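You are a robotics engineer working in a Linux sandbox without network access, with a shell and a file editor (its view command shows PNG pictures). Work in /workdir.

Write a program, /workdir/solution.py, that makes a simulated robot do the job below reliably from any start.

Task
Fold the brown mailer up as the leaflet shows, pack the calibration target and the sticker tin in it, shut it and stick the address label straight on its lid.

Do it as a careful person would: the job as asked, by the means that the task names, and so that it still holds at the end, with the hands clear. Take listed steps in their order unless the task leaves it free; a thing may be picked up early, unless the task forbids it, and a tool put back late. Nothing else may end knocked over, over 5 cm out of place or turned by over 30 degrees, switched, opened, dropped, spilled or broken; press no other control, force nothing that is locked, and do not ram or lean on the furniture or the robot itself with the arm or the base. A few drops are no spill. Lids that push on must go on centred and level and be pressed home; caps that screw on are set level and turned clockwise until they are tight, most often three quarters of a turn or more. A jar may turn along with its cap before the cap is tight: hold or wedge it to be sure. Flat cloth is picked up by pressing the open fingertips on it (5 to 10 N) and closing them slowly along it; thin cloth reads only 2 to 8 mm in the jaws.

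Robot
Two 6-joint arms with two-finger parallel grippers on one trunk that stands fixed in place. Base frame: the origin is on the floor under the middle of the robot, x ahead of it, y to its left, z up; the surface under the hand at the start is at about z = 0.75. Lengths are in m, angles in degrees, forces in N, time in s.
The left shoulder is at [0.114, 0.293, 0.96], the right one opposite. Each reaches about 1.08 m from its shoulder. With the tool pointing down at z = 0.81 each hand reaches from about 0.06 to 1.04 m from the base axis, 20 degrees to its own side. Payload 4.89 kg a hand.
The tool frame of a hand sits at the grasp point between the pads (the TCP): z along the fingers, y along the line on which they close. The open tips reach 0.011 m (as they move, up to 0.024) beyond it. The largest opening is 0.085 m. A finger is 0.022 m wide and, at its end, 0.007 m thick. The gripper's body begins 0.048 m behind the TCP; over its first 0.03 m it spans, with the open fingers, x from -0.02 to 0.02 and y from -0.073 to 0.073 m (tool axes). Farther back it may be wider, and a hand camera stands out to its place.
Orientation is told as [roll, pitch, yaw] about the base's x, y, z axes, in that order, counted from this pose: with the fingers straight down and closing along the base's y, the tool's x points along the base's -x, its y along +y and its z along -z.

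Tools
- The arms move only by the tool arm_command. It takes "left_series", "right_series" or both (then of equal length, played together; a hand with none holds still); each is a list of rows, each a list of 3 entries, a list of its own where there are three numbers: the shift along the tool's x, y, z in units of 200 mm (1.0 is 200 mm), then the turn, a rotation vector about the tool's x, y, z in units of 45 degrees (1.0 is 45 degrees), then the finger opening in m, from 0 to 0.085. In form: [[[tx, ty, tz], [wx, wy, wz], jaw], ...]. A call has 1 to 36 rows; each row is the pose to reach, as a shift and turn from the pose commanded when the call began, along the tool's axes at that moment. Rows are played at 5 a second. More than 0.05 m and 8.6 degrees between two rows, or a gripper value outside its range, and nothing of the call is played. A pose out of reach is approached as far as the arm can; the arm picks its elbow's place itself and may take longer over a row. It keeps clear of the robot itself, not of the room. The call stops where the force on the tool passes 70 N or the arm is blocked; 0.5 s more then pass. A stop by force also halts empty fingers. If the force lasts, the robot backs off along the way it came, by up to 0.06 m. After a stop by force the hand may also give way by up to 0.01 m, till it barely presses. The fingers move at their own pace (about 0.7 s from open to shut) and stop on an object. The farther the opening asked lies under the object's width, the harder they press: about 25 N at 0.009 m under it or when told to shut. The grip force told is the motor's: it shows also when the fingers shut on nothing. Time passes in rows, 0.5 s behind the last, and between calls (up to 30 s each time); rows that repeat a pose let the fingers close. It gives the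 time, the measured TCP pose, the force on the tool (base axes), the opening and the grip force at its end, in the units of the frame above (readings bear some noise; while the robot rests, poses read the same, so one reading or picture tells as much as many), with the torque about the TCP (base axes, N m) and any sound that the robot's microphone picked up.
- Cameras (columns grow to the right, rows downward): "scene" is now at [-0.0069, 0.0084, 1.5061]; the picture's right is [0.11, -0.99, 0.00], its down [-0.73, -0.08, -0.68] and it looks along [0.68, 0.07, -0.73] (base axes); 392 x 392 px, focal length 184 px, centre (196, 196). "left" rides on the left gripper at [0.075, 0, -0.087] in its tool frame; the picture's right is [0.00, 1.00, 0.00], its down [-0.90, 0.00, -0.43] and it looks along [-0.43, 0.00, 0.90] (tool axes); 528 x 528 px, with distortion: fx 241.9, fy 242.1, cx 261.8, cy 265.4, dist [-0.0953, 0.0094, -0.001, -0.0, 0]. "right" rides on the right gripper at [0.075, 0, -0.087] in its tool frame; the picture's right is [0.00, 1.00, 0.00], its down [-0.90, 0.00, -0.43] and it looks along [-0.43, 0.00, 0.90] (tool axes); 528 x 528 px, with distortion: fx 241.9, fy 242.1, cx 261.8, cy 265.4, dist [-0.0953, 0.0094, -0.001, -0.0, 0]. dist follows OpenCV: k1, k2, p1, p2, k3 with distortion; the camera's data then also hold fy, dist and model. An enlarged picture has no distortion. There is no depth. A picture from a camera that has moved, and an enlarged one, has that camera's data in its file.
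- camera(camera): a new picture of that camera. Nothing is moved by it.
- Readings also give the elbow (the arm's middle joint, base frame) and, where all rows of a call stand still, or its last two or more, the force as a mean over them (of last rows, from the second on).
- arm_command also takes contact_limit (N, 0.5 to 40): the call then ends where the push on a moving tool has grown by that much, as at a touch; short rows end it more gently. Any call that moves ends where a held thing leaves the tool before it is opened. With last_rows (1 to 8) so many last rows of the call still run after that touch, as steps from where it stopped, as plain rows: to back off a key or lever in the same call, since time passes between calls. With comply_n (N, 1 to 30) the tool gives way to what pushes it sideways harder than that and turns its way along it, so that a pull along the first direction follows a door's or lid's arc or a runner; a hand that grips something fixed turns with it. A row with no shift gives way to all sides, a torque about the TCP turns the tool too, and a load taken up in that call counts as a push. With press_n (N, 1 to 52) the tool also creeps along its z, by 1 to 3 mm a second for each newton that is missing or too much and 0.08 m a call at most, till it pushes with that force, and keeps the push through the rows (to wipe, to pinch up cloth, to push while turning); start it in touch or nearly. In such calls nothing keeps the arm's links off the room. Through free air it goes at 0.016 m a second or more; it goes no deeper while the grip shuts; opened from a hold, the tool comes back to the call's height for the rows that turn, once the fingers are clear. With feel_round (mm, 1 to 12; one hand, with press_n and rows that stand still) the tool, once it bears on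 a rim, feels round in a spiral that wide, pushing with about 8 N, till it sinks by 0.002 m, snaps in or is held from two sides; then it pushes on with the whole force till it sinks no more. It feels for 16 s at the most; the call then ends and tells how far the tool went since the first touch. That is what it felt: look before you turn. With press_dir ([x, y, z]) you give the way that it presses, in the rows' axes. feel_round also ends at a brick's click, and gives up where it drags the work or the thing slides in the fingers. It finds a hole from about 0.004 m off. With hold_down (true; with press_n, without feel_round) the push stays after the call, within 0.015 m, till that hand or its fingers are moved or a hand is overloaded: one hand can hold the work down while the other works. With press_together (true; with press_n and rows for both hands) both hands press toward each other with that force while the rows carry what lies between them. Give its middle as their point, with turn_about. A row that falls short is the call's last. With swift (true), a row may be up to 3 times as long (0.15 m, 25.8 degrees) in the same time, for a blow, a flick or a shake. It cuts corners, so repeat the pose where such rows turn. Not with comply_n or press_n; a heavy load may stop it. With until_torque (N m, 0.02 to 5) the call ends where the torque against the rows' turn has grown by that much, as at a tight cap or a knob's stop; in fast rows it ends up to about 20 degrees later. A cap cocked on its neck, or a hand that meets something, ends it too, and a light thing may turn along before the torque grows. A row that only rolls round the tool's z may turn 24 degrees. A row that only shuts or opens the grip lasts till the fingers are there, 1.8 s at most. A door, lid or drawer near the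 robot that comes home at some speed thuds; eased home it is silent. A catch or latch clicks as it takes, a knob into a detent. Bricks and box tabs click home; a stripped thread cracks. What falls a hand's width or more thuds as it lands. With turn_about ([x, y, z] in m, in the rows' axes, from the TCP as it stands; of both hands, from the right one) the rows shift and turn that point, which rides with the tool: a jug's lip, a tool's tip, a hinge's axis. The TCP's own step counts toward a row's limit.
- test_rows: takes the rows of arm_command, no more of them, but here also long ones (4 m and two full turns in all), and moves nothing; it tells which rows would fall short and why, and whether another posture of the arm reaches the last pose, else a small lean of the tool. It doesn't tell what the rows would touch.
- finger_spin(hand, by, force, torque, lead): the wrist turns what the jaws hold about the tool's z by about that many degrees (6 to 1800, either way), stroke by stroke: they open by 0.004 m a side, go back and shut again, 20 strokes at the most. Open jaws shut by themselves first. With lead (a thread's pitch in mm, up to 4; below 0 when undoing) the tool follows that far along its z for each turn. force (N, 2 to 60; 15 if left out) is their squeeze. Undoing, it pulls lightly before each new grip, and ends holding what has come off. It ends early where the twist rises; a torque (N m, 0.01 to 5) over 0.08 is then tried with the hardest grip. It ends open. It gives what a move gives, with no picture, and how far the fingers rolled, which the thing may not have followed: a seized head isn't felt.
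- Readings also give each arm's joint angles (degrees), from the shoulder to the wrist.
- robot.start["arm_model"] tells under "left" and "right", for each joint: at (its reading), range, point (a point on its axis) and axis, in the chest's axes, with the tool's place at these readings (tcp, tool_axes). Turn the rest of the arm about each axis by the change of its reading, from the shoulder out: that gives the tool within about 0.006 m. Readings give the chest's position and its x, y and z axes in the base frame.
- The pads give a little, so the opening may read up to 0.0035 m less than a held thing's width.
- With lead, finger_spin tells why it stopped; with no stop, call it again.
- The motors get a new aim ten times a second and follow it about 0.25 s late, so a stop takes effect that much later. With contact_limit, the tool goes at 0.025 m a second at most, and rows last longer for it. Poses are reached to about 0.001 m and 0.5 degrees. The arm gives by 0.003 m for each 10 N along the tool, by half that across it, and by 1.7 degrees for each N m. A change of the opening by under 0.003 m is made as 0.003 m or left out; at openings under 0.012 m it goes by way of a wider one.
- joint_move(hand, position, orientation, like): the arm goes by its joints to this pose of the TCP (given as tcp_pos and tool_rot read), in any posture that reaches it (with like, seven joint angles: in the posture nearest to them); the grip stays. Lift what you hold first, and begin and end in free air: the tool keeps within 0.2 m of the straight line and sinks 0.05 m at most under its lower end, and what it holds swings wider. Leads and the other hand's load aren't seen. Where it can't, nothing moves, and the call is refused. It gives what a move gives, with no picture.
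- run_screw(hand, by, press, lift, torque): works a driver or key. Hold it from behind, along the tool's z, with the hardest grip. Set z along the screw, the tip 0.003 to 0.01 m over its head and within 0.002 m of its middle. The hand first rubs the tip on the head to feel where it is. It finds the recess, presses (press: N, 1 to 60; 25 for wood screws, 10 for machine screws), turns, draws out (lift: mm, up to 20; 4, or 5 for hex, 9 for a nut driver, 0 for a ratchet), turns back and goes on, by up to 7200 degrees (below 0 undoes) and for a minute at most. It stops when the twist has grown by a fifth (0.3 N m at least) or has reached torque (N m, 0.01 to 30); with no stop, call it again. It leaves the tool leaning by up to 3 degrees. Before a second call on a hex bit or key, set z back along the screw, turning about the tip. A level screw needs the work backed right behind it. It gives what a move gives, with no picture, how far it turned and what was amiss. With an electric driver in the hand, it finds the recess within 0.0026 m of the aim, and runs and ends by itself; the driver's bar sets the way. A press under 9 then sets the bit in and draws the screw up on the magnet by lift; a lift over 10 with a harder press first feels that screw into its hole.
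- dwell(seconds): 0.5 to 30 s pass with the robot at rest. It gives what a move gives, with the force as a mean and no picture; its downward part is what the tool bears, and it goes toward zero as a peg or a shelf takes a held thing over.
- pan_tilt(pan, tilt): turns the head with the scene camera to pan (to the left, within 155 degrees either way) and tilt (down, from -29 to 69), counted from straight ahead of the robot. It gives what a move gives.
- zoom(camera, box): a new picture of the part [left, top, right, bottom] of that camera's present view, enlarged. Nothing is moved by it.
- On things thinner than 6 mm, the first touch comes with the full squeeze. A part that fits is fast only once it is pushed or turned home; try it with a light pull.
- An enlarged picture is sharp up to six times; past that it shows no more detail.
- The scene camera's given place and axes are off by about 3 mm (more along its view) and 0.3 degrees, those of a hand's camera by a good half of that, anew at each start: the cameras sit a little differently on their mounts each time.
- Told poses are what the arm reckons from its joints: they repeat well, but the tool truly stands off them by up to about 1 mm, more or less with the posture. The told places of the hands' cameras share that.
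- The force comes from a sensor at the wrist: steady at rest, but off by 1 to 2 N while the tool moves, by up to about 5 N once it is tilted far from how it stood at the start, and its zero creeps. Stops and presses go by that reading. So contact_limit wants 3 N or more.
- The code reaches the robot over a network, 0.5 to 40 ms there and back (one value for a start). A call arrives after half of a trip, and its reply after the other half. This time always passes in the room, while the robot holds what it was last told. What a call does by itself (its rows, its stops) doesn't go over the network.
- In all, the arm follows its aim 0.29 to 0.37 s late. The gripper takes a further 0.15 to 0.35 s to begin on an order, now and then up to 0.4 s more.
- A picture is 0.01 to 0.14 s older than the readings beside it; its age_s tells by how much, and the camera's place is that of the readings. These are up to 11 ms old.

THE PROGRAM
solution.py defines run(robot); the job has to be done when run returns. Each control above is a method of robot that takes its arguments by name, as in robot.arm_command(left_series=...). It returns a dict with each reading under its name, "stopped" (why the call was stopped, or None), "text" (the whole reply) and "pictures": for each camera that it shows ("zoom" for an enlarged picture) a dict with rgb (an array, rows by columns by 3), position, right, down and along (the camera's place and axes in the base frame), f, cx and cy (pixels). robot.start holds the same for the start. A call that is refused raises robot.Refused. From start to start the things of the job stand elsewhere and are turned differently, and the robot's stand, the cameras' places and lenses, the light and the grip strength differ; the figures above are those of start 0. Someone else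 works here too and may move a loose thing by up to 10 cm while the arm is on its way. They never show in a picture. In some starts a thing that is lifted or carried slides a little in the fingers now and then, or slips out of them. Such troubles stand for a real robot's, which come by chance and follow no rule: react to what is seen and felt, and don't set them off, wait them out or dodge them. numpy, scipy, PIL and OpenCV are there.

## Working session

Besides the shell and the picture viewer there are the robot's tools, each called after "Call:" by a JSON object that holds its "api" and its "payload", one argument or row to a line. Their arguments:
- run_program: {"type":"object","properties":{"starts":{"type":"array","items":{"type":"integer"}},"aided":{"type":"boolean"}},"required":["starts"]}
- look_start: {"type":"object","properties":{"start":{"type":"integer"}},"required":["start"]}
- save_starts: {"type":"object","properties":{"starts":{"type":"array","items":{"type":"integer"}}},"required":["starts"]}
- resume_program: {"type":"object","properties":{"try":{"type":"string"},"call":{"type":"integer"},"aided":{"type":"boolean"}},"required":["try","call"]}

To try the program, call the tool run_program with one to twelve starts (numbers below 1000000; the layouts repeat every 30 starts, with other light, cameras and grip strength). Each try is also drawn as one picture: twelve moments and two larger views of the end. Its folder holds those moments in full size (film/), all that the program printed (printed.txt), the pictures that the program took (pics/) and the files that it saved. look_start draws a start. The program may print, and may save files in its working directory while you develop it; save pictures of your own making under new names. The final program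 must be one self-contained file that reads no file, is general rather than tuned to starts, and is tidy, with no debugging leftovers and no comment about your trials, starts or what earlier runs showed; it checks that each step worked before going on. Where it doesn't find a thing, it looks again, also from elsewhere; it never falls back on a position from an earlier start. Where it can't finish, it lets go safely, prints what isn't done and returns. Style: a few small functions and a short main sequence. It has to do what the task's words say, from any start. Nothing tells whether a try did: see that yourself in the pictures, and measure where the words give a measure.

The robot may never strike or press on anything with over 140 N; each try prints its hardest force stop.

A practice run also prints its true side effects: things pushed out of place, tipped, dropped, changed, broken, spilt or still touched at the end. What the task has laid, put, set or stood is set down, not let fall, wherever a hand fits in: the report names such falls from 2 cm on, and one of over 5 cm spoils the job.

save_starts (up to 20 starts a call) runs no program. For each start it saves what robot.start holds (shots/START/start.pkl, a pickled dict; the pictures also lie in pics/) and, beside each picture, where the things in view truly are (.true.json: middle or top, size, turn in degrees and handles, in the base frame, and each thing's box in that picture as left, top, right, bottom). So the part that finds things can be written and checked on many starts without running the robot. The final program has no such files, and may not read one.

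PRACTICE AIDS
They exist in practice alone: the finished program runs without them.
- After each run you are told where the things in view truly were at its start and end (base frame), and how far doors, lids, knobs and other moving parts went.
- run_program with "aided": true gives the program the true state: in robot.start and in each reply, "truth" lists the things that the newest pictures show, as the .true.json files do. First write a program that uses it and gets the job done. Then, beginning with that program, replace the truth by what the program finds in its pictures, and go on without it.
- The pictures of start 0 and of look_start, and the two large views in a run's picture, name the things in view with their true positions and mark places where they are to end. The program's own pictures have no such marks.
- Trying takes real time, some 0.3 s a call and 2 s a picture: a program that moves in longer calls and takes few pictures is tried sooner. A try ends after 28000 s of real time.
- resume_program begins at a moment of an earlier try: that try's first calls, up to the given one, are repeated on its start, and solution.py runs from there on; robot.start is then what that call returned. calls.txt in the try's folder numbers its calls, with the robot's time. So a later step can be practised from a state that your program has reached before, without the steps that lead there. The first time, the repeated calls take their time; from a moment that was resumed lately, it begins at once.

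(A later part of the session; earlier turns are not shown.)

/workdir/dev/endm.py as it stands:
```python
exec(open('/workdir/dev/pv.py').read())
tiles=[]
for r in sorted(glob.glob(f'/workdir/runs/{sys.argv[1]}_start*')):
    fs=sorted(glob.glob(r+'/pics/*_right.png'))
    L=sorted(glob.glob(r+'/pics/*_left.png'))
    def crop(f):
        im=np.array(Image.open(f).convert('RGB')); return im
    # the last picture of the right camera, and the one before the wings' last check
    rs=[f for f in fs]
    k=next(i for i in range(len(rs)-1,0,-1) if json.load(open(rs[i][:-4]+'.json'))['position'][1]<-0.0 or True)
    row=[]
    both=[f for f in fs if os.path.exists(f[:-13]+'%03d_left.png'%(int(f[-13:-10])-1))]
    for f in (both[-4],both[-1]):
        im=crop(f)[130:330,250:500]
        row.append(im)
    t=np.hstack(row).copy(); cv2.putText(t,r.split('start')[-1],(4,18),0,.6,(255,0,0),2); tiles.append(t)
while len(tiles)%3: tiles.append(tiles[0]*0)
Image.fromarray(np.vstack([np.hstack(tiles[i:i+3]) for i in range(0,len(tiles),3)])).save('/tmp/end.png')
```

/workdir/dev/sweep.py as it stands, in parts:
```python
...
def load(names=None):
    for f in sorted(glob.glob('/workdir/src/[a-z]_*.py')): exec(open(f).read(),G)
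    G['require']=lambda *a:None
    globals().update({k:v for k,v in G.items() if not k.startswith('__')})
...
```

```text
truly, parts that move: brown mailer right inner wall turns from 90 (shut) to 0 (open) degrees: -0 at the start, -0 to 106 on the way, 90.8 at the end; brown mailer right wall top turns from 90 (shut) to 0 (open) degrees: -0 at the start, -0.9 to 97.6 on the way, 88.5 at the end; brown mailer right outer wall turns from 90 (shut) to 0 (open) degrees: -0 at the start, -0.1 to 90.4 on the way, 89.5 at the end; brown mailer right front ear turns from 90 (shut) to 0 (open) degrees: -0 at the start, -8.7 to 112.7 on the way, 89.4 at the end; brown mailer left front ear turns from 90 (shut) to 0 (open) degrees: -0 at the start, -8.7 to 118.2 on the way, 89.4 at the end; brown mailer right back ear turns from 90 (shut) to 0 (open) degrees: 0 at the start, -44.4 to 115.7 on the way, 89.4 at the end; brown mailer front wall turns from 90 (shut) to 0 (open) degrees: 0 at the start, 0 to 139 on the way, 89.3 at the end; brown mailer right lid wing turns from 90 (shut) to 0 (open) degrees: 0 at the start, 0 to 165.1 on the way, 94.4 at the end
The mailer is folded, packed, shut and labelled.

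start 239: the program ran to its end; ended at 563 s after 295 calls; force stops 0; side effects: none; picture: runs/076_start239/film.png
truly, at the start (base frame, m): brown mailer middle [0.783, 0.161, 0.751], turned 153.0 degrees; calibration target middle [0.876, 0.398, 0.766], turned 69.0 degrees; brown mailer inside top [0.781, 0.157, 0.753], turned 153.0 degrees; sticker tin middle [0.799, 0.435, 0.766], turned 57.0 degrees; address label middle [0.739, -0.262, 0.825], turned -69.0 degrees; brown mailer tuck flap middle [0.675, -0.047, 0.751], turned to -0.0 degrees (shut 90.0, open 0.0); brown mailer right front ear middle [0.724, 0.28, 0.751], turned to -0.0 degrees (shut 90.0, open 0.0); label feeder middle [0.796, -0.241, 0.787], turned -69.0 degrees; kitting board middle [0.842, 0.414, 0.754], turned 64.0 degrees; brown mailer right inner wall middle [0.622, 0.244, 0.751], turned to -0.0 degrees (shut 90.0, open 0.0); brown mailer right wall top middle [0.65, 0.23, 0.751], turned to -0.0 degrees (shut 90.0, open 0.0); brown mailer right outer wall middle [0.678, 0.215, 0.751], turned to -0.0 degrees (shut 90.0, open 0.0); brown mailer lid middle [0.709, 0.019, 0.751], turned to -0.0 degrees (shut 90.0, open 0.0); brown mailer left lid wing middle [0.796, -0.026, 0.751], turned to 0.0 degrees (shut 90.0, open 0.0); brown mailer right lid wing middle [0.622, 0.064, 0.751], turned to 0.0 degrees (shut 90.0, open 0.0); brown mailer front wall middle [0.82, 0.232, 0.751], turned to 0.0 degrees (shut 90.0, open 0.0)
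truly, at the end (base frame, m): address label middle [0.661, 0.04, 0.809], turned -89.0 degrees; brown mailer right wall top middle [0.661, -0.026, 0.81], turned to 83.7 degrees (shut 90.0, open 0.0); brown mailer left wall top middle [0.656, 0.144, 0.81], turned to 87.8 degrees (shut 90.0, open 0.0); brown mailer right lid wing middle [0.662, -0.016, 0.786], turned to 96.9 degrees (shut 90.0, open 0.0); brown mailer left lid wing middle [0.658, 0.134, 0.786], turned to 95.2 degrees (shut 90.0, open 0.0); brown mailer right outer wall middle [0.661, -0.03, 0.781], turned to 89.5 degrees (shut 90.0, open 0.0); brown mailer right inner wall middle [0.661, -0.023, 0.782], turned to 95.6 degrees (shut 90.0, open 0.0); brown mailer left outer wall middle [0.656, 0.147, 0.781], turned to 89.5 degrees (shut 90.0, open 0.0); brown mailer left inner wall middle [0.656, 0.14, 0.782], turned to 91.5 degrees (shut 90.0, open 0.0); brown mailer lid middle [0.659, 0.059, 0.807], turned to 91.5 degrees (shut 90.0, open 0.0); brown mailer front wall middle [0.607, 0.057, 0.78], turned to 89.3 degrees (shut 90.0, open 0.0); brown mailer tuck flap middle [0.61, 0.057, 0.779], turned to 88.0 degrees (shut 90.0, open 0.0); brown mailer back wall middle [0.709, 0.06, 0.781], turned to 91.2 degrees (shut 90.0, open 0.0); label feeder middle [0.796, -0.241, 0.787], turned -69.0 degrees; kitting board middle [0.842, 0.414, 0.754], turned 64.0 degrees
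truly, parts that move: brown mailer tuck flap turns from 90 (shut) to 0 (open) degrees: -0 at the start, -0.2 to 107.5 on the way, 88 at the end; brown mailer right front ear turns from 90 (shut) to 0 (open) degrees: -0 at the start, -12.9 to 116.6 on the way, 89.4 at the end; brown mailer right inner wall turns from 90 (shut) to 0 (open) degrees: -0 at the start, -0 to 104.3 on the way, 95.6 at the end; brown mailer right wall top turns from 90 (shut) to 0 (open) degrees: -0 at the start, -0.8 to 88.4 on the way, 83.7 at the end; brown mailer right outer wall turns from 90 (shut) to 0 (open) degrees: -0 at the start, -0 to 90.4 on the way, 89.5 at the end; brown mailer lid turns from 90 (shut) to 0 (open) degrees: -0 at the start, -0.7 to 91.5 on the way, 91.5 at the end; brown mailer left lid wing turns from 90 (shut) to 0 (open) degrees: 0 at the start, 0 to 166.7 on the way, 95.2 at the end; brown mailer right lid wing turns from 90 (shut) to 0 (open) degrees: 0 at the start, 0 to 169.5 on the way, 96.9 at the end
The mailer is folded, packed, shut and labelled.
```

```bash
cd /workdir; python3 dev/endm.py 076; cat runs/07[56]_start*/printed.txt | sort | uniq -c; grep -n "held thing" -B0 runs/076_start229/calls.txt | head
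```

```text
      2 Backing out because the calibration target has left the fingers.
     24 The mailer is folded, packed, shut and labelled.
```

View /tmp/end.png

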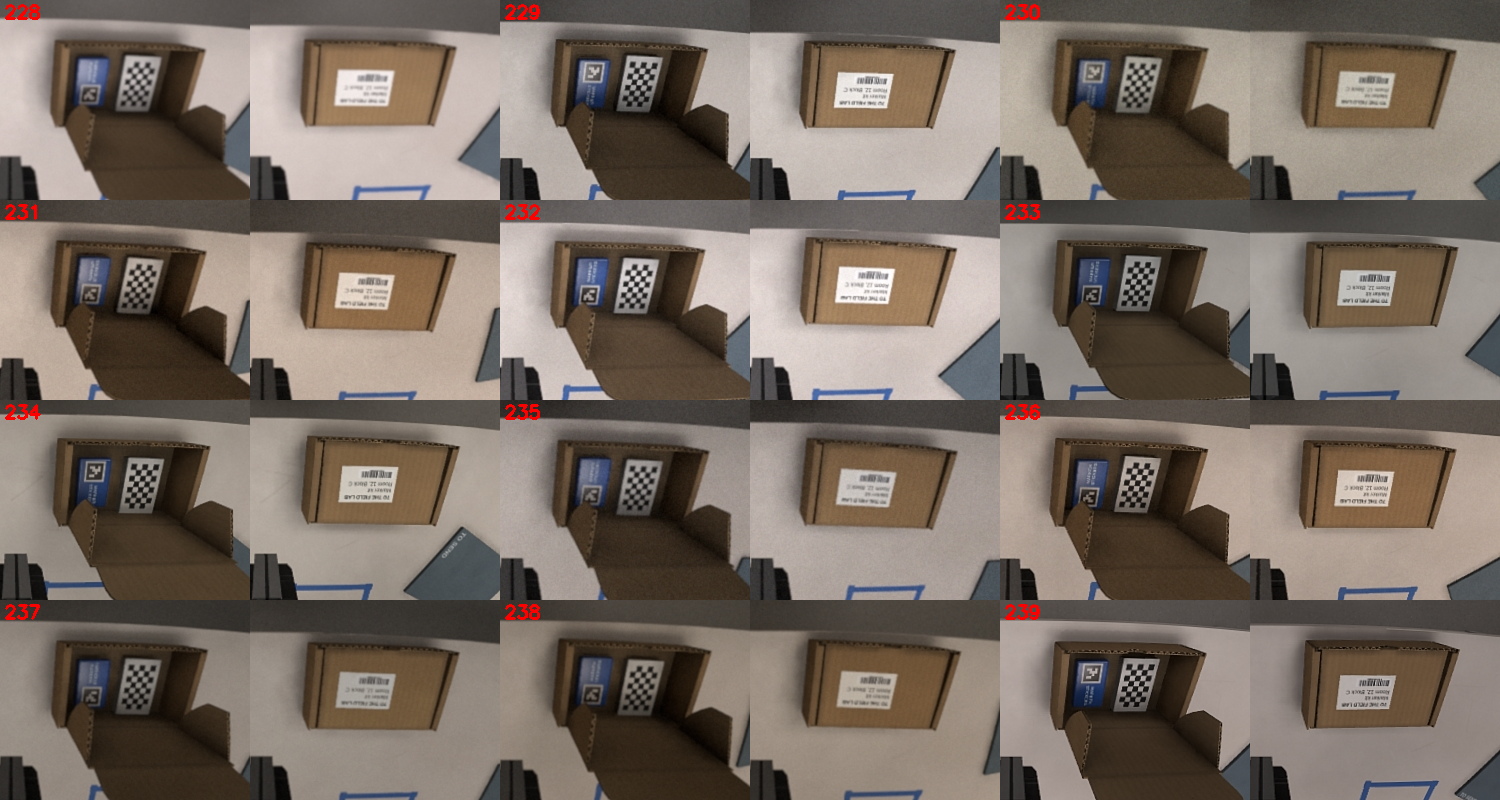

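Call:
{"api": "run_program", "payload": {
  "starts": [240,241,242,243,244,245]
}}

```text
start 240: the program ran to its end; ended at 529 s after 285 calls; force stops 0; side effects: none; picture: runs/077_start240/film.png
truly, at the start (base frame, m): brown mailer middle [0.668, 0.173, 0.751], turned -119.0 degrees; calibration target middle [0.735, 0.479, 0.766], turned -102.0 degrees; brown mailer inside top [0.671, 0.171, 0.753], turned -119.0 degrees; sticker tin middle [0.818, 0.454, 0.766], turned -114.0 degrees; address label middle [0.674, -0.185, 0.825], turned -76.0 degrees; kitting board middle [0.772, 0.468, 0.754], turned -107.0 degrees; brown mailer left front ear middle [0.651, 0.305, 0.751], turned to -0.0 degrees (shut 90.0, open 0.0); brown mailer right inner wall middle [0.579, 0.014, 0.751], turned to -0.0 degrees (shut 90.0, open 0.0); brown mailer right wall top middle [0.594, 0.042, 0.751], turned to -0.0 degrees (shut 90.0, open 0.0); brown mailer left inner wall middle [0.756, 0.331, 0.751], turned to -0.0 degrees (shut 90.0, open 0.0); brown mailer right outer wall middle [0.61, 0.07, 0.751], turned to -0.0 degrees (shut 90.0, open 0.0); brown mailer left wall top middle [0.741, 0.304, 0.751], turned to -0.0 degrees (shut 90.0, open 0.0); brown mailer right back ear middle [0.684, 0.04, 0.751], turned to 0.0 degrees (shut 90.0, open 0.0); brown mailer right front ear middle [0.546, 0.118, 0.751], turned to -0.0 degrees (shut 90.0, open 0.0); brown mailer left outer wall middle [0.725, 0.275, 0.751], turned to -0.0 degrees (shut 90.0, open 0.0); label feeder middle [0.733, -0.17, 0.787], turned -76.0 degrees
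truly, at the end (base frame, m): address label middle [0.553, 0.039, 0.809], turned -91.0 degrees; brown mailer right wall top middle [0.555, -0.026, 0.81], turned to 85.6 degrees (shut 90.0, open 0.0); brown mailer left wall top middle [0.555, 0.144, 0.81], turned to 89.4 degrees (shut 90.0, open 0.0); brown mailer right lid wing middle [0.556, -0.016, 0.786], turned to 94.5 degrees (shut 90.0, open 0.0); brown mailer right outer wall middle [0.555, -0.03, 0.781], turned to 89.5 degrees (shut 90.0, open 0.0); brown mailer left lid wing middle [0.556, 0.134, 0.786], turned to 95.7 degrees (shut 90.0, open 0.0); brown mailer right inner wall middle [0.555, -0.022, 0.782], turned to 93.6 degrees (shut 90.0, open 0.0); brown mailer left outer wall middle [0.555, 0.148, 0.781], turned to 89.5 degrees (shut 90.0, open 0.0); brown mailer left inner wall middle [0.555, 0.14, 0.781], turned to 89.9 degrees (shut 90.0, open 0.0); brown mailer lid middle [0.555, 0.059, 0.807], turned to 91.5 degrees (shut 90.0, open 0.0); brown mailer back wall middle [0.606, 0.059, 0.781], turned to 91.1 degrees (shut 90.0, open 0.0); brown mailer front wall middle [0.503, 0.059, 0.78], turned to 89.3 degrees (shut 90.0, open 0.0); brown mailer tuck flap middle [0.506, 0.059, 0.779], turned to 88.0 degrees (shut 90.0, open 0.0); label feeder middle [0.733, -0.17, 0.787], turned -76.0 degrees; kitting board middle [0.772, 0.468, 0.754], turned -107.0 degrees
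truly, parts that move: brown mailer left front ear turns from 90 (shut) to 0 (open) degrees: -0 at the start, -13.6 to 112.6 on the way, 89.4 at the end; brown mailer right inner wall turns from 90 (shut) to 0 (open) degrees: -0 at the start, -0 to 110.2 on the way, 93.6 at the end; brown mailer right wall top turns from 90 (shut) to 0 (open) degrees: -0 at the start, -0.8 to 92.1 on the way, 85.6 at the end; brown mailer left inner wall turns from 90 (shut) to 0 (open) degrees: -0 at the start, -0 to 100.5 on the way, 89.9 at the end; brown mailer right outer wall turns from 90 (shut) to 0 (open) degrees: -0 at the start, -0 to 90.4 on the way, 89.5 at the end; brown mailer left wall top turns from 90 (shut) to 0 (open) degrees: -0 at the start, -0 to 98.2 on the way, 89.4 at the end; brown mailer right back ear turns from 90 (shut) to 0 (open) degrees: 0 at the start, -30.7 to 114.4 on the way, 89.5 at the end; brown mailer right front ear turns from 90 (shut) to 0 (open) degrees: -0 at the start, -13.6 to 114.8 on the way, 89.4 at the end
The mailer is folded, packed, shut and labelled.

start 241: the program ran to its end; ended at 553 s after 295 calls; force stops 0; side effects: none; picture: runs/077_start241/film.png
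truly, at the start (base frame, m): brown mailer middle [0.668, 0.019, 0.751], turned 0.0 degrees; calibration target middle [0.604, 0.434, 0.766], turned 81.0 degrees; brown mailer inside top [0.668, 0.023, 0.753], turned 0.0 degrees; sticker tin middle [0.52, 0.454, 0.766], turned 69.0 degrees; address label middle [0.548, -0.218, 0.825], turned -100.0 degrees; brown mailer left front ear middle [0.56, -0.06, 0.751], turned to -0.0 degrees (shut 90.0, open 0.0); label feeder middle [0.608, -0.229, 0.787], turned -100.0 degrees; brown mailer left outer wall middle [0.55, 0.019, 0.751], turned to -0.0 degrees (shut 90.0, open 0.0); brown mailer left wall top middle [0.518, 0.02, 0.751], turned to -0.0 degrees (shut 90.0, open 0.0); brown mailer front wall middle [0.668, -0.061, 0.751], turned to 0.0 degrees (shut 90.0, open 0.0); brown mailer left inner wall middle [0.487, 0.02, 0.751], turned to -0.0 degrees (shut 90.0, open 0.0); kitting board middle [0.567, 0.443, 0.754], turned 76.0 degrees; brown mailer left back ear middle [0.561, 0.099, 0.751], turned to 0.0 degrees (shut 90.0, open 0.0); brown mailer back wall middle [0.668, 0.1, 0.751], turned to -0.0 degrees (shut 90.0, open 0.0); brown mailer right front ear middle [0.775, -0.061, 0.751], turned to -0.0 degrees (shut 90.0, open 0.0); brown mailer right outer wall middle [0.785, 0.018, 0.751], turned to -0.0 degrees (shut 90.0, open 0.0)
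truly, at the end (base frame, m): address label middle [0.51, 0.092, 0.809], turned -89.0 degrees; brown mailer right wall top middle [0.512, 0.026, 0.81], turned to 88.9 degrees (shut 90.0, open 0.0); brown mailer left wall top middle [0.506, 0.196, 0.81], turned to 89.8 degrees (shut 90.0, open 0.0); brown mailer right lid wing middle [0.512, 0.036, 0.786], turned to 94.9 degrees (shut 90.0, open 0.0); brown mailer left lid wing middle [0.508, 0.186, 0.786], turned to 95.7 degrees (shut 90.0, open 0.0); brown mailer right outer wall middle [0.512, 0.023, 0.781], turned to 89.5 degrees (shut 90.0, open 0.0); brown mailer left outer wall middle [0.506, 0.2, 0.781], turned to 89.5 degrees (shut 90.0, open 0.0); brown mailer right inner wall middle [0.512, 0.03, 0.781], turned to 90.4 degrees (shut 90.0, open 0.0); brown mailer left inner wall middle [0.506, 0.192, 0.781], turned to 89.5 degrees (shut 90.0, open 0.0); brown mailer lid middle [0.509, 0.111, 0.807], turned to 91.5 degrees (shut 90.0, open 0.0); brown mailer front wall middle [0.457, 0.109, 0.78], turned to 89.3 degrees (shut 90.0, open 0.0); brown mailer tuck flap middle [0.46, 0.11, 0.779], turned to 88.0 degrees (shut 90.0, open 0.0); brown mailer back wall middle [0.56, 0.113, 0.781], turned to 91.2 degrees (shut 90.0, open 0.0); label feeder middle [0.608, -0.229, 0.787], turned -100.0 degrees; kitting board middle [0.567, 0.443, 0.754], turned 76.0 degrees
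truly, parts that move: brown mailer left front ear turns from 90 (shut) to 0 (open) degrees: -0 at the start, -10.2 to 113.3 on the way, 89.4 at the end; brown mailer left outer wall turns from 90 (shut) to 0 (open) degrees: -0 at the start, -0 to 90.4 on the way, 89.5 at the end; brown mailer left wall top turns from 90 (shut) to 0 (open) degrees: -0 at the start, -0 to 98.2 on the way, 89.8 at the end; brown mailer front wall turns from 90 (shut) to 0 (open) degrees: 0 at the start, 0 to 139.7 on the way, 89.3 at the end; brown mailer left inner wall turns from 90 (shut) to 0 (open) degrees: -0 at the start, -0.1 to 109.2 on the way, 89.5 at the end; brown mailer left back ear turns from 90 (shut) to 0 (open) degrees: 0 at the start, -37.8 to 113.7 on the way, 89.5 at the end; brown mailer back wall turns from 90 (shut) to 0 (open) degrees: -0 at the start, -0 to 150.9 on the way, 91.2 at the end; brown mailer right front ear turns from 90 (shut) to 0 (open) degrees: -0 at the start, -10.2 to 111.4 on the way, 89.4 at the end
The mailer is folded, packed, shut and labelled.

start 242: the program ran to its end; ended at 555 s after 294 calls; force stops 0; side effects: none; picture: runs/077_start242/film.png
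truly, at the start (base frame, m): brown mailer middle [0.719, -0.059, 0.751], turned -121.0 degrees; calibration target middle [0.738, 0.283, 0.766], turned 179.0 degrees; brown mailer inside top [0.722, -0.061, 0.753], turned -121.0 degrees; sticker tin middle [0.729, 0.198, 0.766], turned 167.0 degrees; address label middle [0.692, -0.36, 0.825], turned -60.0 degrees; kitting board middle [0.734, 0.245, 0.754], turned 174.0 degrees; brown mailer right inner wall middle [0.626, -0.215, 0.751], turned to -0.0 degrees (shut 90.0, open 0.0); brown mailer right wall top middle [0.642, -0.188, 0.751], turned to -0.0 degrees (shut 90.0, open 0.0); brown mailer right front ear middle [0.596, -0.111, 0.751], turned to -0.0 degrees (shut 90.0, open 0.0); brown mailer left front ear middle [0.706, 0.073, 0.751], turned to -0.0 degrees (shut 90.0, open 0.0); brown mailer right outer wall middle [0.659, -0.16, 0.751], turned to -0.0 degrees (shut 90.0, open 0.0); brown mailer left inner wall middle [0.812, 0.096, 0.751], turned to -0.0 degrees (shut 90.0, open 0.0); label feeder middle [0.745, -0.33, 0.787], turned -60.0 degrees; brown mailer left wall top middle [0.796, 0.069, 0.751], turned to -0.0 degrees (shut 90.0, open 0.0); brown mailer left outer wall middle [0.779, 0.042, 0.751], turned to -0.0 degrees (shut 90.0, open 0.0); brown mailer right back ear middle [0.732, -0.192, 0.751], turned to 0.0 degrees (shut 90.0, open 0.0)
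truly, at the end (base frame, m): address label middle [0.6, -0.059, 0.809], turned -91.0 degrees; brown mailer left wall top middle [0.602, 0.047, 0.81], turned to 86.5 degrees (shut 90.0, open 0.0); brown mailer right wall top middle [0.6, -0.124, 0.81], turned to 84.7 degrees (shut 90.0, open 0.0); brown mailer left lid wing middle [0.603, 0.036, 0.786], turned to 95.7 degrees (shut 90.0, open 0.0); brown mailer right lid wing middle [0.601, -0.113, 0.786], turned to 95.5 degrees (shut 90.0, open 0.0); brown mailer left outer wall middle [0.602, 0.05, 0.781], turned to 89.5 degrees (shut 90.0, open 0.0); brown mailer right outer wall middle [0.6, -0.127, 0.781], turned to 89.5 degrees (shut 90.0, open 0.0); brown mailer left inner wall middle [0.602, 0.043, 0.782], turned to 92.8 degrees (shut 90.0, open 0.0); brown mailer right inner wall middle [0.6, -0.12, 0.782], turned to 94.5 degrees (shut 90.0, open 0.0); brown mailer lid middle [0.602, -0.038, 0.807], turned to 91.5 degrees (shut 90.0, open 0.0); brown mailer front wall middle [0.549, -0.038, 0.78], turned to 89.3 degrees (shut 90.0, open 0.0); brown mailer tuck flap middle [0.552, -0.038, 0.779], turned to 88.0 degrees (shut 90.0, open 0.0); brown mailer back wall middle [0.652, -0.039, 0.781], turned to 91.2 degrees (shut 90.0, open 0.0); label feeder middle [0.745, -0.33, 0.787], turned -60.0 degrees; kitting board middle [0.734, 0.248, 0.754], turned 173.0 degrees
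truly, parts that move: brown mailer right inner wall turns from 90 (shut) to 0 (open) degrees: -0 at the start, -0 to 109.8 on the way, 94.5 at the end; brown mailer right wall top turns from 90 (shut) to 0 (open) degrees: -0 at the start, -0.8 to 95 on the way, 84.7 at the end; brown mailer right front ear turns from 90 (shut) to 0 (open) degrees: -0 at the start, -7.6 to 112.9 on the way, 89.4 at the end; brown mailer left front ear turns from 90 (shut) to 0 (open) degrees: -0 at the start, -7.6 to 117.9 on the way, 89.4 at the end; brown mailer right outer wall turns from 90 (shut) to 0 (open) degrees: -0 at the start, -0 to 90.4 on the way, 89.5 at the end; brown mailer left inner wall turns from 90 (shut) to 0 (open) degrees: -0 at the start, -0.1 to 109.8 on the way, 92.8 at the end; brown mailer left wall top turns from 90 (shut) to 0 (open) degrees: -0 at the start, -0 to 98.2 on the way, 86.5 at the end; brown mailer left outer wall turns from 90 (shut) to 0 (open) degrees: -0 at the start, -0 to 90.4 on the way, 89.5 at the end
The mailer is folded, packed, shut and labelled.

start 243: the program ran to its end; ended at 538 s after 283 calls; force stops 0; side effects: none; picture: runs/077_start243/film.png
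truly, at the start (base frame, m): brown mailer middle [0.606, 0.056, 0.751], turned -73.0 degrees; calibration target middle [0.691, 0.407, 0.766], turned -141.0 degrees; brown mailer inside top [0.61, 0.057, 0.753], turned -73.0 degrees; sticker tin middle [0.74, 0.336, 0.766], turned -153.0 degrees; address label middle [0.618, -0.344, 0.825], turned -100.0 degrees; brown mailer left inner wall middle [0.554, 0.229, 0.751], turned to -0.0 degrees (shut 90.0, open 0.0); brown mailer right front ear middle [0.562, -0.07, 0.751], turned to -0.0 degrees (shut 90.0, open 0.0); brown mailer left wall top middle [0.563, 0.199, 0.751], turned to -0.0 degrees (shut 90.0, open 0.0); brown mailer right inner wall middle [0.659, -0.118, 0.751], turned to -0.0 degrees (shut 90.0, open 0.0); brown mailer right wall top middle [0.65, -0.088, 0.751], turned to -0.0 degrees (shut 90.0, open 0.0); brown mailer left outer wall middle [0.572, 0.168, 0.751], turned to -0.0 degrees (shut 90.0, open 0.0); brown mailer right outer wall middle [0.64, -0.057, 0.751], turned to -0.0 degrees (shut 90.0, open 0.0); label feeder middle [0.678, -0.355, 0.787], turned -100.0 degrees; brown mailer left front ear middle [0.5, 0.136, 0.751], turned to -0.0 degrees (shut 90.0, open 0.0); brown mailer left back ear middle [0.651, 0.181, 0.751], turned to 0.0 degrees (shut 90.0, open 0.0); kitting board middle [0.713, 0.376, 0.754], turned -146.0 degrees
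truly, at the end (base frame, m): address label middle [0.56, 0.04, 0.809], turned -90.0 degrees; brown mailer right wall top middle [0.56, -0.025, 0.81], turned to 85.2 degrees (shut 90.0, open 0.0); brown mailer left wall top middle [0.557, 0.146, 0.809], turned to 90.9 degrees (shut 90.0, open 0.0); brown mailer right lid wing middle [0.561, -0.015, 0.786], turned to 94.6 degrees (shut 90.0, open 0.0); brown mailer left lid wing middle [0.559, 0.135, 0.786], turned to 97.0 degrees (shut 90.0, open 0.0); brown mailer right outer wall middle [0.56, -0.028, 0.781], turned to 89.5 degrees (shut 90.0, open 0.0); brown mailer left outer wall middle [0.557, 0.149, 0.781], turned to 89.5 degrees (shut 90.0, open 0.0); brown mailer right inner wall middle [0.56, -0.021, 0.782], turned to 94.1 degrees (shut 90.0, open 0.0); brown mailer left inner wall middle [0.558, 0.142, 0.781], turned to 88.4 degrees (shut 90.0, open 0.0); brown mailer lid middle [0.559, 0.061, 0.807], turned to 91.5 degrees (shut 90.0, open 0.0); brown mailer back wall middle [0.61, 0.061, 0.781], turned to 91.2 degrees (shut 90.0, open 0.0); brown mailer front wall middle [0.507, 0.06, 0.78], turned to 89.3 degrees (shut 90.0, open 0.0); brown mailer tuck flap middle [0.51, 0.06, 0.779], turned to 88.0 degrees (shut 90.0, open 0.0); kitting board middle [0.713, 0.376, 0.754], turned -146.0 degrees; label feeder middle [0.678, -0.355, 0.787], turned -100.0 degrees
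truly, parts that move: brown mailer left inner wall turns from 90 (shut) to 0 (open) degrees: -0 at the start, -0.1 to 101 on the way, 88.4 at the end; brown mailer right front ear turns from 90 (shut) to 0 (open) degrees: -0 at the start, -12 to 108.2 on the way, 89.4 at the end; brown mailer left wall top turns from 90 (shut) to 0 (open) degrees: -0 at the start, -0.1 to 98.3 on the way, 90.9 at the end; brown mailer right inner wall turns from 90 (shut) to 0 (open) degrees: -0 at the start, -0 to 110.3 on the way, 94.1 at the end; brown mailer right wall top turns from 90 (shut) to 0 (open) degrees: -0 at the start, -0.8 to 93.9 on the way, 85.2 at the end; brown mailer left outer wall turns from 90 (shut) to 0 (open) degrees: -0 at the start, -0 to 90.4 on the way, 89.5 at the end; brown mailer right outer wall turns from 90 (shut) to 0 (open) degrees: -0 at the start, -0 to 90.4 on the way, 89.5 at the end; brown mailer left front ear turns from 90 (shut) to 0 (open) degrees: -0 at the start, -12 to 115.2 on the way, 89.4 at the end
The mailer is folded, packed, shut and labelled.

start 244: the program ran to its end; ended at 539 s after 295 calls; force stops 0; side effects: none; picture: runs/077_start244/film.png
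truly, at the start (base frame, m): brown mailer middle [0.635, 0.08, 0.751], turned -104.0 degrees; calibration target middle [0.701, 0.437, 0.766], turned -68.0 degrees; brown mailer inside top [0.639, 0.079, 0.753], turned -104.0 degrees; sticker tin middle [0.783, 0.462, 0.766], turned -80.0 degrees; address label middle [0.649, -0.209, 0.825], turned -128.0 degrees; brown mailer right wall top middle [0.599, -0.066, 0.751], turned to -0.0 degrees (shut 90.0, open 0.0); brown mailer right inner wall middle [0.591, -0.096, 0.751], turned to -0.0 degrees (shut 90.0, open 0.0); brown mailer right outer wall middle [0.606, -0.034, 0.751], turned to -0.0 degrees (shut 90.0, open 0.0); brown mailer right front ear middle [0.532, -0.005, 0.751], turned to -0.0 degrees (shut 90.0, open 0.0); brown mailer right back ear middle [0.686, -0.044, 0.751], turned to 0.0 degrees (shut 90.0, open 0.0); brown mailer front wall middle [0.557, 0.099, 0.751], turned to 0.0 degrees (shut 90.0, open 0.0); label feeder middle [0.697, -0.247, 0.787], turned -128.0 degrees; brown mailer back wall middle [0.713, 0.06, 0.751], turned to -0.0 degrees (shut 90.0, open 0.0); brown mailer right lid wing middle [0.766, -0.054, 0.751], turned to 0.0 degrees (shut 90.0, open 0.0); brown mailer lid middle [0.79, 0.041, 0.751], turned to -0.0 degrees (shut 90.0, open 0.0); brown mailer left front ear middle [0.584, 0.203, 0.751], turned to -0.0 degrees (shut 90.0, open 0.0)
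truly, at the end (base frame, m): address label middle [0.555, 0.04, 0.809], turned -91.0 degrees; brown mailer right wall top middle [0.555, -0.026, 0.81], turned to 89.9 degrees (shut 90.0, open 0.0); brown mailer left wall top middle [0.557, 0.144, 0.81], turned to 85.1 degrees (shut 90.0, open 0.0); brown mailer right lid wing middle [0.556, -0.016, 0.786], turned to 96.5 degrees (shut 90.0, open 0.0); brown mailer left lid wing middle [0.558, 0.134, 0.786], turned to 96.1 degrees (shut 90.0, open 0.0); brown mailer right outer wall middle [0.555, -0.03, 0.781], turned to 89.5 degrees (shut 90.0, open 0.0); brown mailer left outer wall middle [0.557, 0.147, 0.781], turned to 89.5 degrees (shut 90.0, open 0.0); brown mailer right inner wall middle [0.555, -0.023, 0.781], turned to 89.4 degrees (shut 90.0, open 0.0); brown mailer left inner wall middle [0.557, 0.14, 0.782], turned to 94.1 degrees (shut 90.0, open 0.0); brown mailer lid middle [0.557, 0.059, 0.807], turned to 91.5 degrees (shut 90.0, open 0.0); brown mailer back wall middle [0.607, 0.058, 0.781], turned to 91.2 degrees (shut 90.0, open 0.0); brown mailer front wall middle [0.504, 0.059, 0.78], turned to 89.3 degrees (shut 90.0, open 0.0); brown mailer tuck flap middle [0.507, 0.059, 0.779], turned to 88.0 degrees (shut 90.0, open 0.0); label feeder middle [0.697, -0.247, 0.787], turned -128.0 degrees; kitting board middle [0.738, 0.448, 0.754], turned -73.0 degrees
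truly, parts that move: brown mailer right wall top turns from 90 (shut) to 0 (open) degrees: -0 at the start, -0.8 to 97.1 on the way, 89.9 at the end; brown mailer right inner wall turns from 90 (shut) to 0 (open) degrees: -0 at the start, -0 to 100.6 on the way, 89.4 at the end; brown mailer right outer wall turns from 90 (shut) to 0 (open) degrees: -0 at the start, -0 to 90.4 on the way, 89.5 at the end; brown mailer right front ear turns from 90 (shut) to 0 (open) degrees: -0 at the start, -14.1 to 113.8 on the way, 89.4 at the end; brown mailer right back ear turns from 90 (shut) to 0 (open) degrees: 0 at the start, -41.2 to 115.7 on the way, 89.4 at the end; brown mailer front wall turns from 90 (shut) to 0 (open) degrees: 0 at the start, -1.5 to 141.6 on the way, 89.3 at the end; brown mailer back wall turns from 90 (shut) to 0 (open) degrees: -0 at the start, -0 to 151.8 on the way, 91.2 at the end; brown mailer right lid wing turns from 90 (shut) to 0 (open) degrees: 0 at the start, 0 to 169.2 on the way, 96.5 at the end
The mailer is folded, packed, shut and labelled.

start 245: the program ran to its end; ended at 583 s after 310 calls; force stops 0; side effects: none; picture: runs/077_start245/film.png
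truly, at the start (base frame, m): brown mailer middle [0.658, 0.045, 0.751], turned -155.0 degrees; calibration target middle [0.754, 0.312, 0.766], turned -94.0 degrees; brown mailer inside top [0.66, 0.042, 0.753], turned -155.0 degrees; sticker tin middle [0.838, 0.298, 0.766], turned -106.0 degrees; address label middle [0.727, -0.349, 0.825], turned -113.0 degrees; brown mailer right lid wing middle [0.635, -0.141, 0.751], turned to 0.0 degrees (shut 90.0, open 0.0); brown mailer tuck flap middle [0.756, -0.168, 0.751], turned to -0.0 degrees (shut 90.0, open 0.0); brown mailer lid middle [0.724, -0.1, 0.751], turned to -0.0 degrees (shut 90.0, open 0.0); brown mailer right back ear middle [0.593, -0.071, 0.751], turned to 0.0 degrees (shut 90.0, open 0.0); label feeder middle [0.784, -0.372, 0.787], turned -113.0 degrees; brown mailer back wall middle [0.692, -0.028, 0.751], turned to -0.0 degrees (shut 90.0, open 0.0); brown mailer left lid wing middle [0.814, -0.059, 0.751], turned to 0.0 degrees (shut 90.0, open 0.0); brown mailer front wall middle [0.625, 0.118, 0.751], turned to 0.0 degrees (shut 90.0, open 0.0); brown mailer right outer wall middle [0.551, -0.003, 0.751], turned to -0.0 degrees (shut 90.0, open 0.0); brown mailer right wall top middle [0.522, -0.017, 0.751], turned to -0.0 degrees (shut 90.0, open 0.0); brown mailer right inner wall middle [0.493, -0.03, 0.751], turned to -0.0 degrees (shut 90.0, open 0.0)
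truly, at the end (base frame, m): address label middle [0.601, 0.039, 0.809], turned -89.0 degrees; brown mailer left wall top middle [0.599, 0.147, 0.809], turned to 91.1 degrees (shut 90.0, open 0.0); brown mailer right wall top middle [0.602, -0.024, 0.81], turned to 84.9 degrees (shut 90.0, open 0.0); brown mailer left lid wing middle [0.6, 0.136, 0.786], turned to 95.4 degrees (shut 90.0, open 0.0); brown mailer right lid wing middle [0.603, -0.014, 0.786], turned to 94.8 degrees (shut 90.0, open 0.0); brown mailer left outer wall middle [0.599, 0.15, 0.781], turned to 89.5 degrees (shut 90.0, open 0.0); brown mailer right outer wall middle [0.602, -0.027, 0.781], turned to 89.5 degrees (shut 90.0, open 0.0); brown mailer left inner wall middle [0.599, 0.143, 0.781], turned to 88.2 degrees (shut 90.0, open 0.0); brown mailer right inner wall middle [0.602, -0.02, 0.782], turned to 94.4 degrees (shut 90.0, open 0.0); brown mailer lid middle [0.601, 0.061, 0.807], turned to 91.5 degrees (shut 90.0, open 0.0); brown mailer back wall middle [0.651, 0.062, 0.781], turned to 91.2 degrees (shut 90.0, open 0.0); brown mailer front wall middle [0.548, 0.06, 0.78], turned to 89.3 degrees (shut 90.0, open 0.0); brown mailer tuck flap middle [0.551, 0.061, 0.779], turned to 88.1 degrees (shut 90.0, open 0.0); kitting board middle [0.791, 0.306, 0.754], turned -99.0 degrees; label feeder middle [0.784, -0.372, 0.787], turned -113.0 degrees
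truly, parts that move: brown mailer right lid wing turns from 90 (shut) to 0 (open) degrees: 0 at the start, 0 to 165.9 on the way, 94.8 at the end; brown mailer tuck flap turns from 90 (shut) to 0 (open) degrees: -0 at the start, -0.1 to 107.1 on the way, 88.1 at the end; brown mailer lid turns from 90 (shut) to 0 (open) degrees: -0 at the start, -0.2 to 91.5 on the way, 91.5 at the end; brown mailer right back ear turns from 90 (shut) to 0 (open) degrees: 0 at the start, -33.7 to 113.7 on the way, 89.5 at the end; brown mailer back wall turns from 90 (shut) to 0 (open) degrees: -0 at the start, -0 to 149.8 on the way, 91.2 at the end; brown mailer left lid wing turns from 90 (shut) to 0 (open) degrees: 0 at the start, 0 to 167 on the way, 95.4 at the end; brown mailer front wall turns from 90 (shut) to 0 (open) degrees: 0 at the start, 0 to 137.8 on the way, 89.3 at the end; brown mailer right outer wall turns from 90 (shut) to 0 (open) degrees: -0 at the start, -0 to 90.4 on the way, 89.5 at the end
Backing out because the sticker tin has left the fingers.
The mailer is folded, packed, shut and labelled.
```

```bash
cd /workdir; python3 dev/endm.py 077; python3 - <<'E'
import glob,json,os
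for r in sorted(glob.glob('runs/07[567]_start*')):
    L=[(int(os.path.basename(f)[:3]),json.load(open(f))) for f in sorted(glob.glob(r+'/pics/*_left.json'))]
    R={int(os.path.basename(f)[:3]) for f in glob.glob(r+'/pics/*_right.json')}
    low=[(n,d['position']) for n,d in L if n+1 not in R and d['position'][2]<0.935 and n>150]
    picks=[x for x in low if x[1][2]>0.902]
    print(r[-3:],len(low),[round(p[2],3) for n,p in low], open(r+'/printed.txt').read().count('Backing'))
E
cmp solution.py runs/077_start245/solution.py && cmp solution.py runs/075_start216/solution.py && echo same; grep -n -i -E "open\(|truth|pickle|debug|start [0-9]|TODO|sleep" solution.py; grep -c "print(" solution.py; grep -n "#" solution.py | cut -c1-130
```

```text
216 4 [0.902, 0.884, 0.903, 0.886] 0
217 4 [0.902, 0.883, 0.904, 0.885] 0
218 4 [0.902, 0.884, 0.903, 0.885] 0
219 4 [0.902, 0.885, 0.904, 0.885] 0
220 4 [0.902, 0.884, 0.904, 0.884] 0
221 4 [0.903, 0.884, 0.903, 0.884] 0
222 4 [0.902, 0.884, 0.903, 0.884] 0
223 4 [0.902, 0.884, 0.903, 0.885] 0
224 6 [0.901, 0.884, 0.894, 0.883, 0.903, 0.886] 1
225 4 [0.902, 0.885, 0.903, 0.884] 0
226 4 [0.902, 0.883, 0.902, 0.886] 0
227 4 [0.903, 0.883, 0.903, 0.886] 0
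228 5 [0.902, 0.902, 0.883, 0.903, 0.885] 0
229 6 [0.902, 0.885, 0.895, 0.883, 0.903, 0.885] 1
230 4 [0.903, 0.884, 0.904, 0.885] 0
231 4 [0.902, 0.882, 0.903, 0.885] 0
232 4 [0.903, 0.883, 0.904, 0.885] 0
233 4 [0.903, 0.885, 0.902, 0.884] 0
234 4 [0.903, 0.884, 0.903, 0.886] 0
235 4 [0.902, 0.883, 0.903, 0.885] 0
236 4 [0.902, 0.883, 0.903, 0.885] 0
237 4 [0.902, 0.884, 0.902, 0.886] 0
238 5 [0.902, 0.902, 0.884, 0.904, 0.885] 0
239 4 [0.903, 0.883, 0.903, 0.885] 0
240 4 [0.902, 0.885, 0.904, 0.886] 0
241 4 [0.901, 0.883, 0.904, 0.885] 0
242 4 [0.902, 0.884, 0.903, 0.886] 0
243 4 [0.902, 0.884, 0.904, 0.884] 0
244 4 [0.902, 0.884, 0.903, 0.885] 0
245 6 [0.902, 0.883, 0.903, 0.885, 0.903, 0.885] 1
same
3
37:# ---------------------------------------------------------------- geometry
113:# ---------------------------------------------------------------- shapes, as lists of convex solids
184:# ---------------------------------------------------------------- seeing
362:# ---------------------------------------------------------------- the robot
477:# ---------------------------------------------------------------- finding things
619:# ---------------------------------------------------------------- sliding the flat mailer to the table's edge
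730:# ---------------------------------------------------------------- folding the tray
927:# ---------------------------------------------------------------- packing
1039:# ---------------------------------------------------------------- shutting the lid
1041:# The folds of the lid and of the tuck flap along which the flap's tip passes just inside the front wall.
1138:# ---------------------------------------------------------------- the label
1233:# ---------------------------------------------------------------- the job
```

View /tmp/end.png

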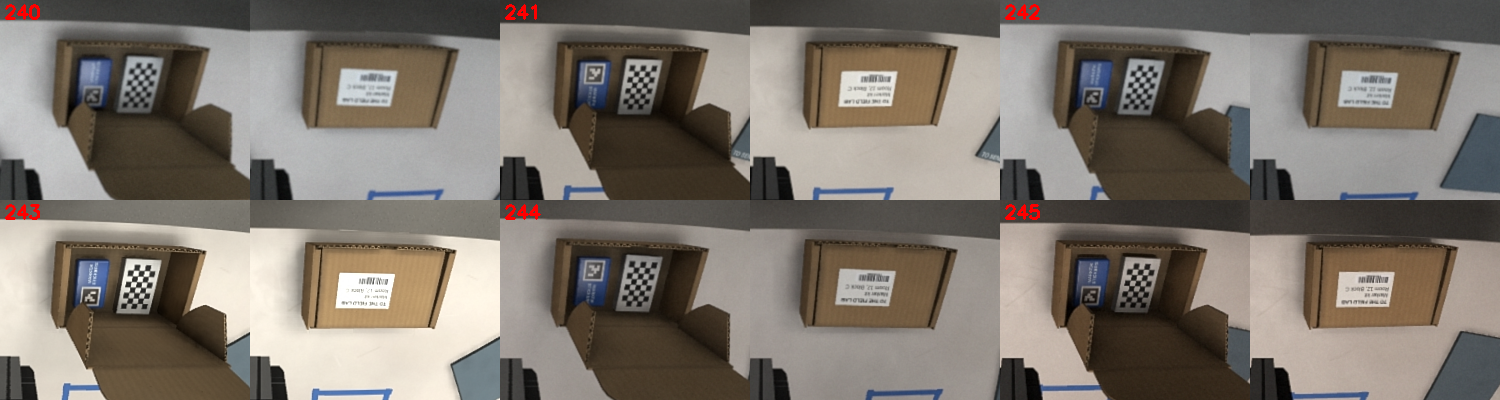

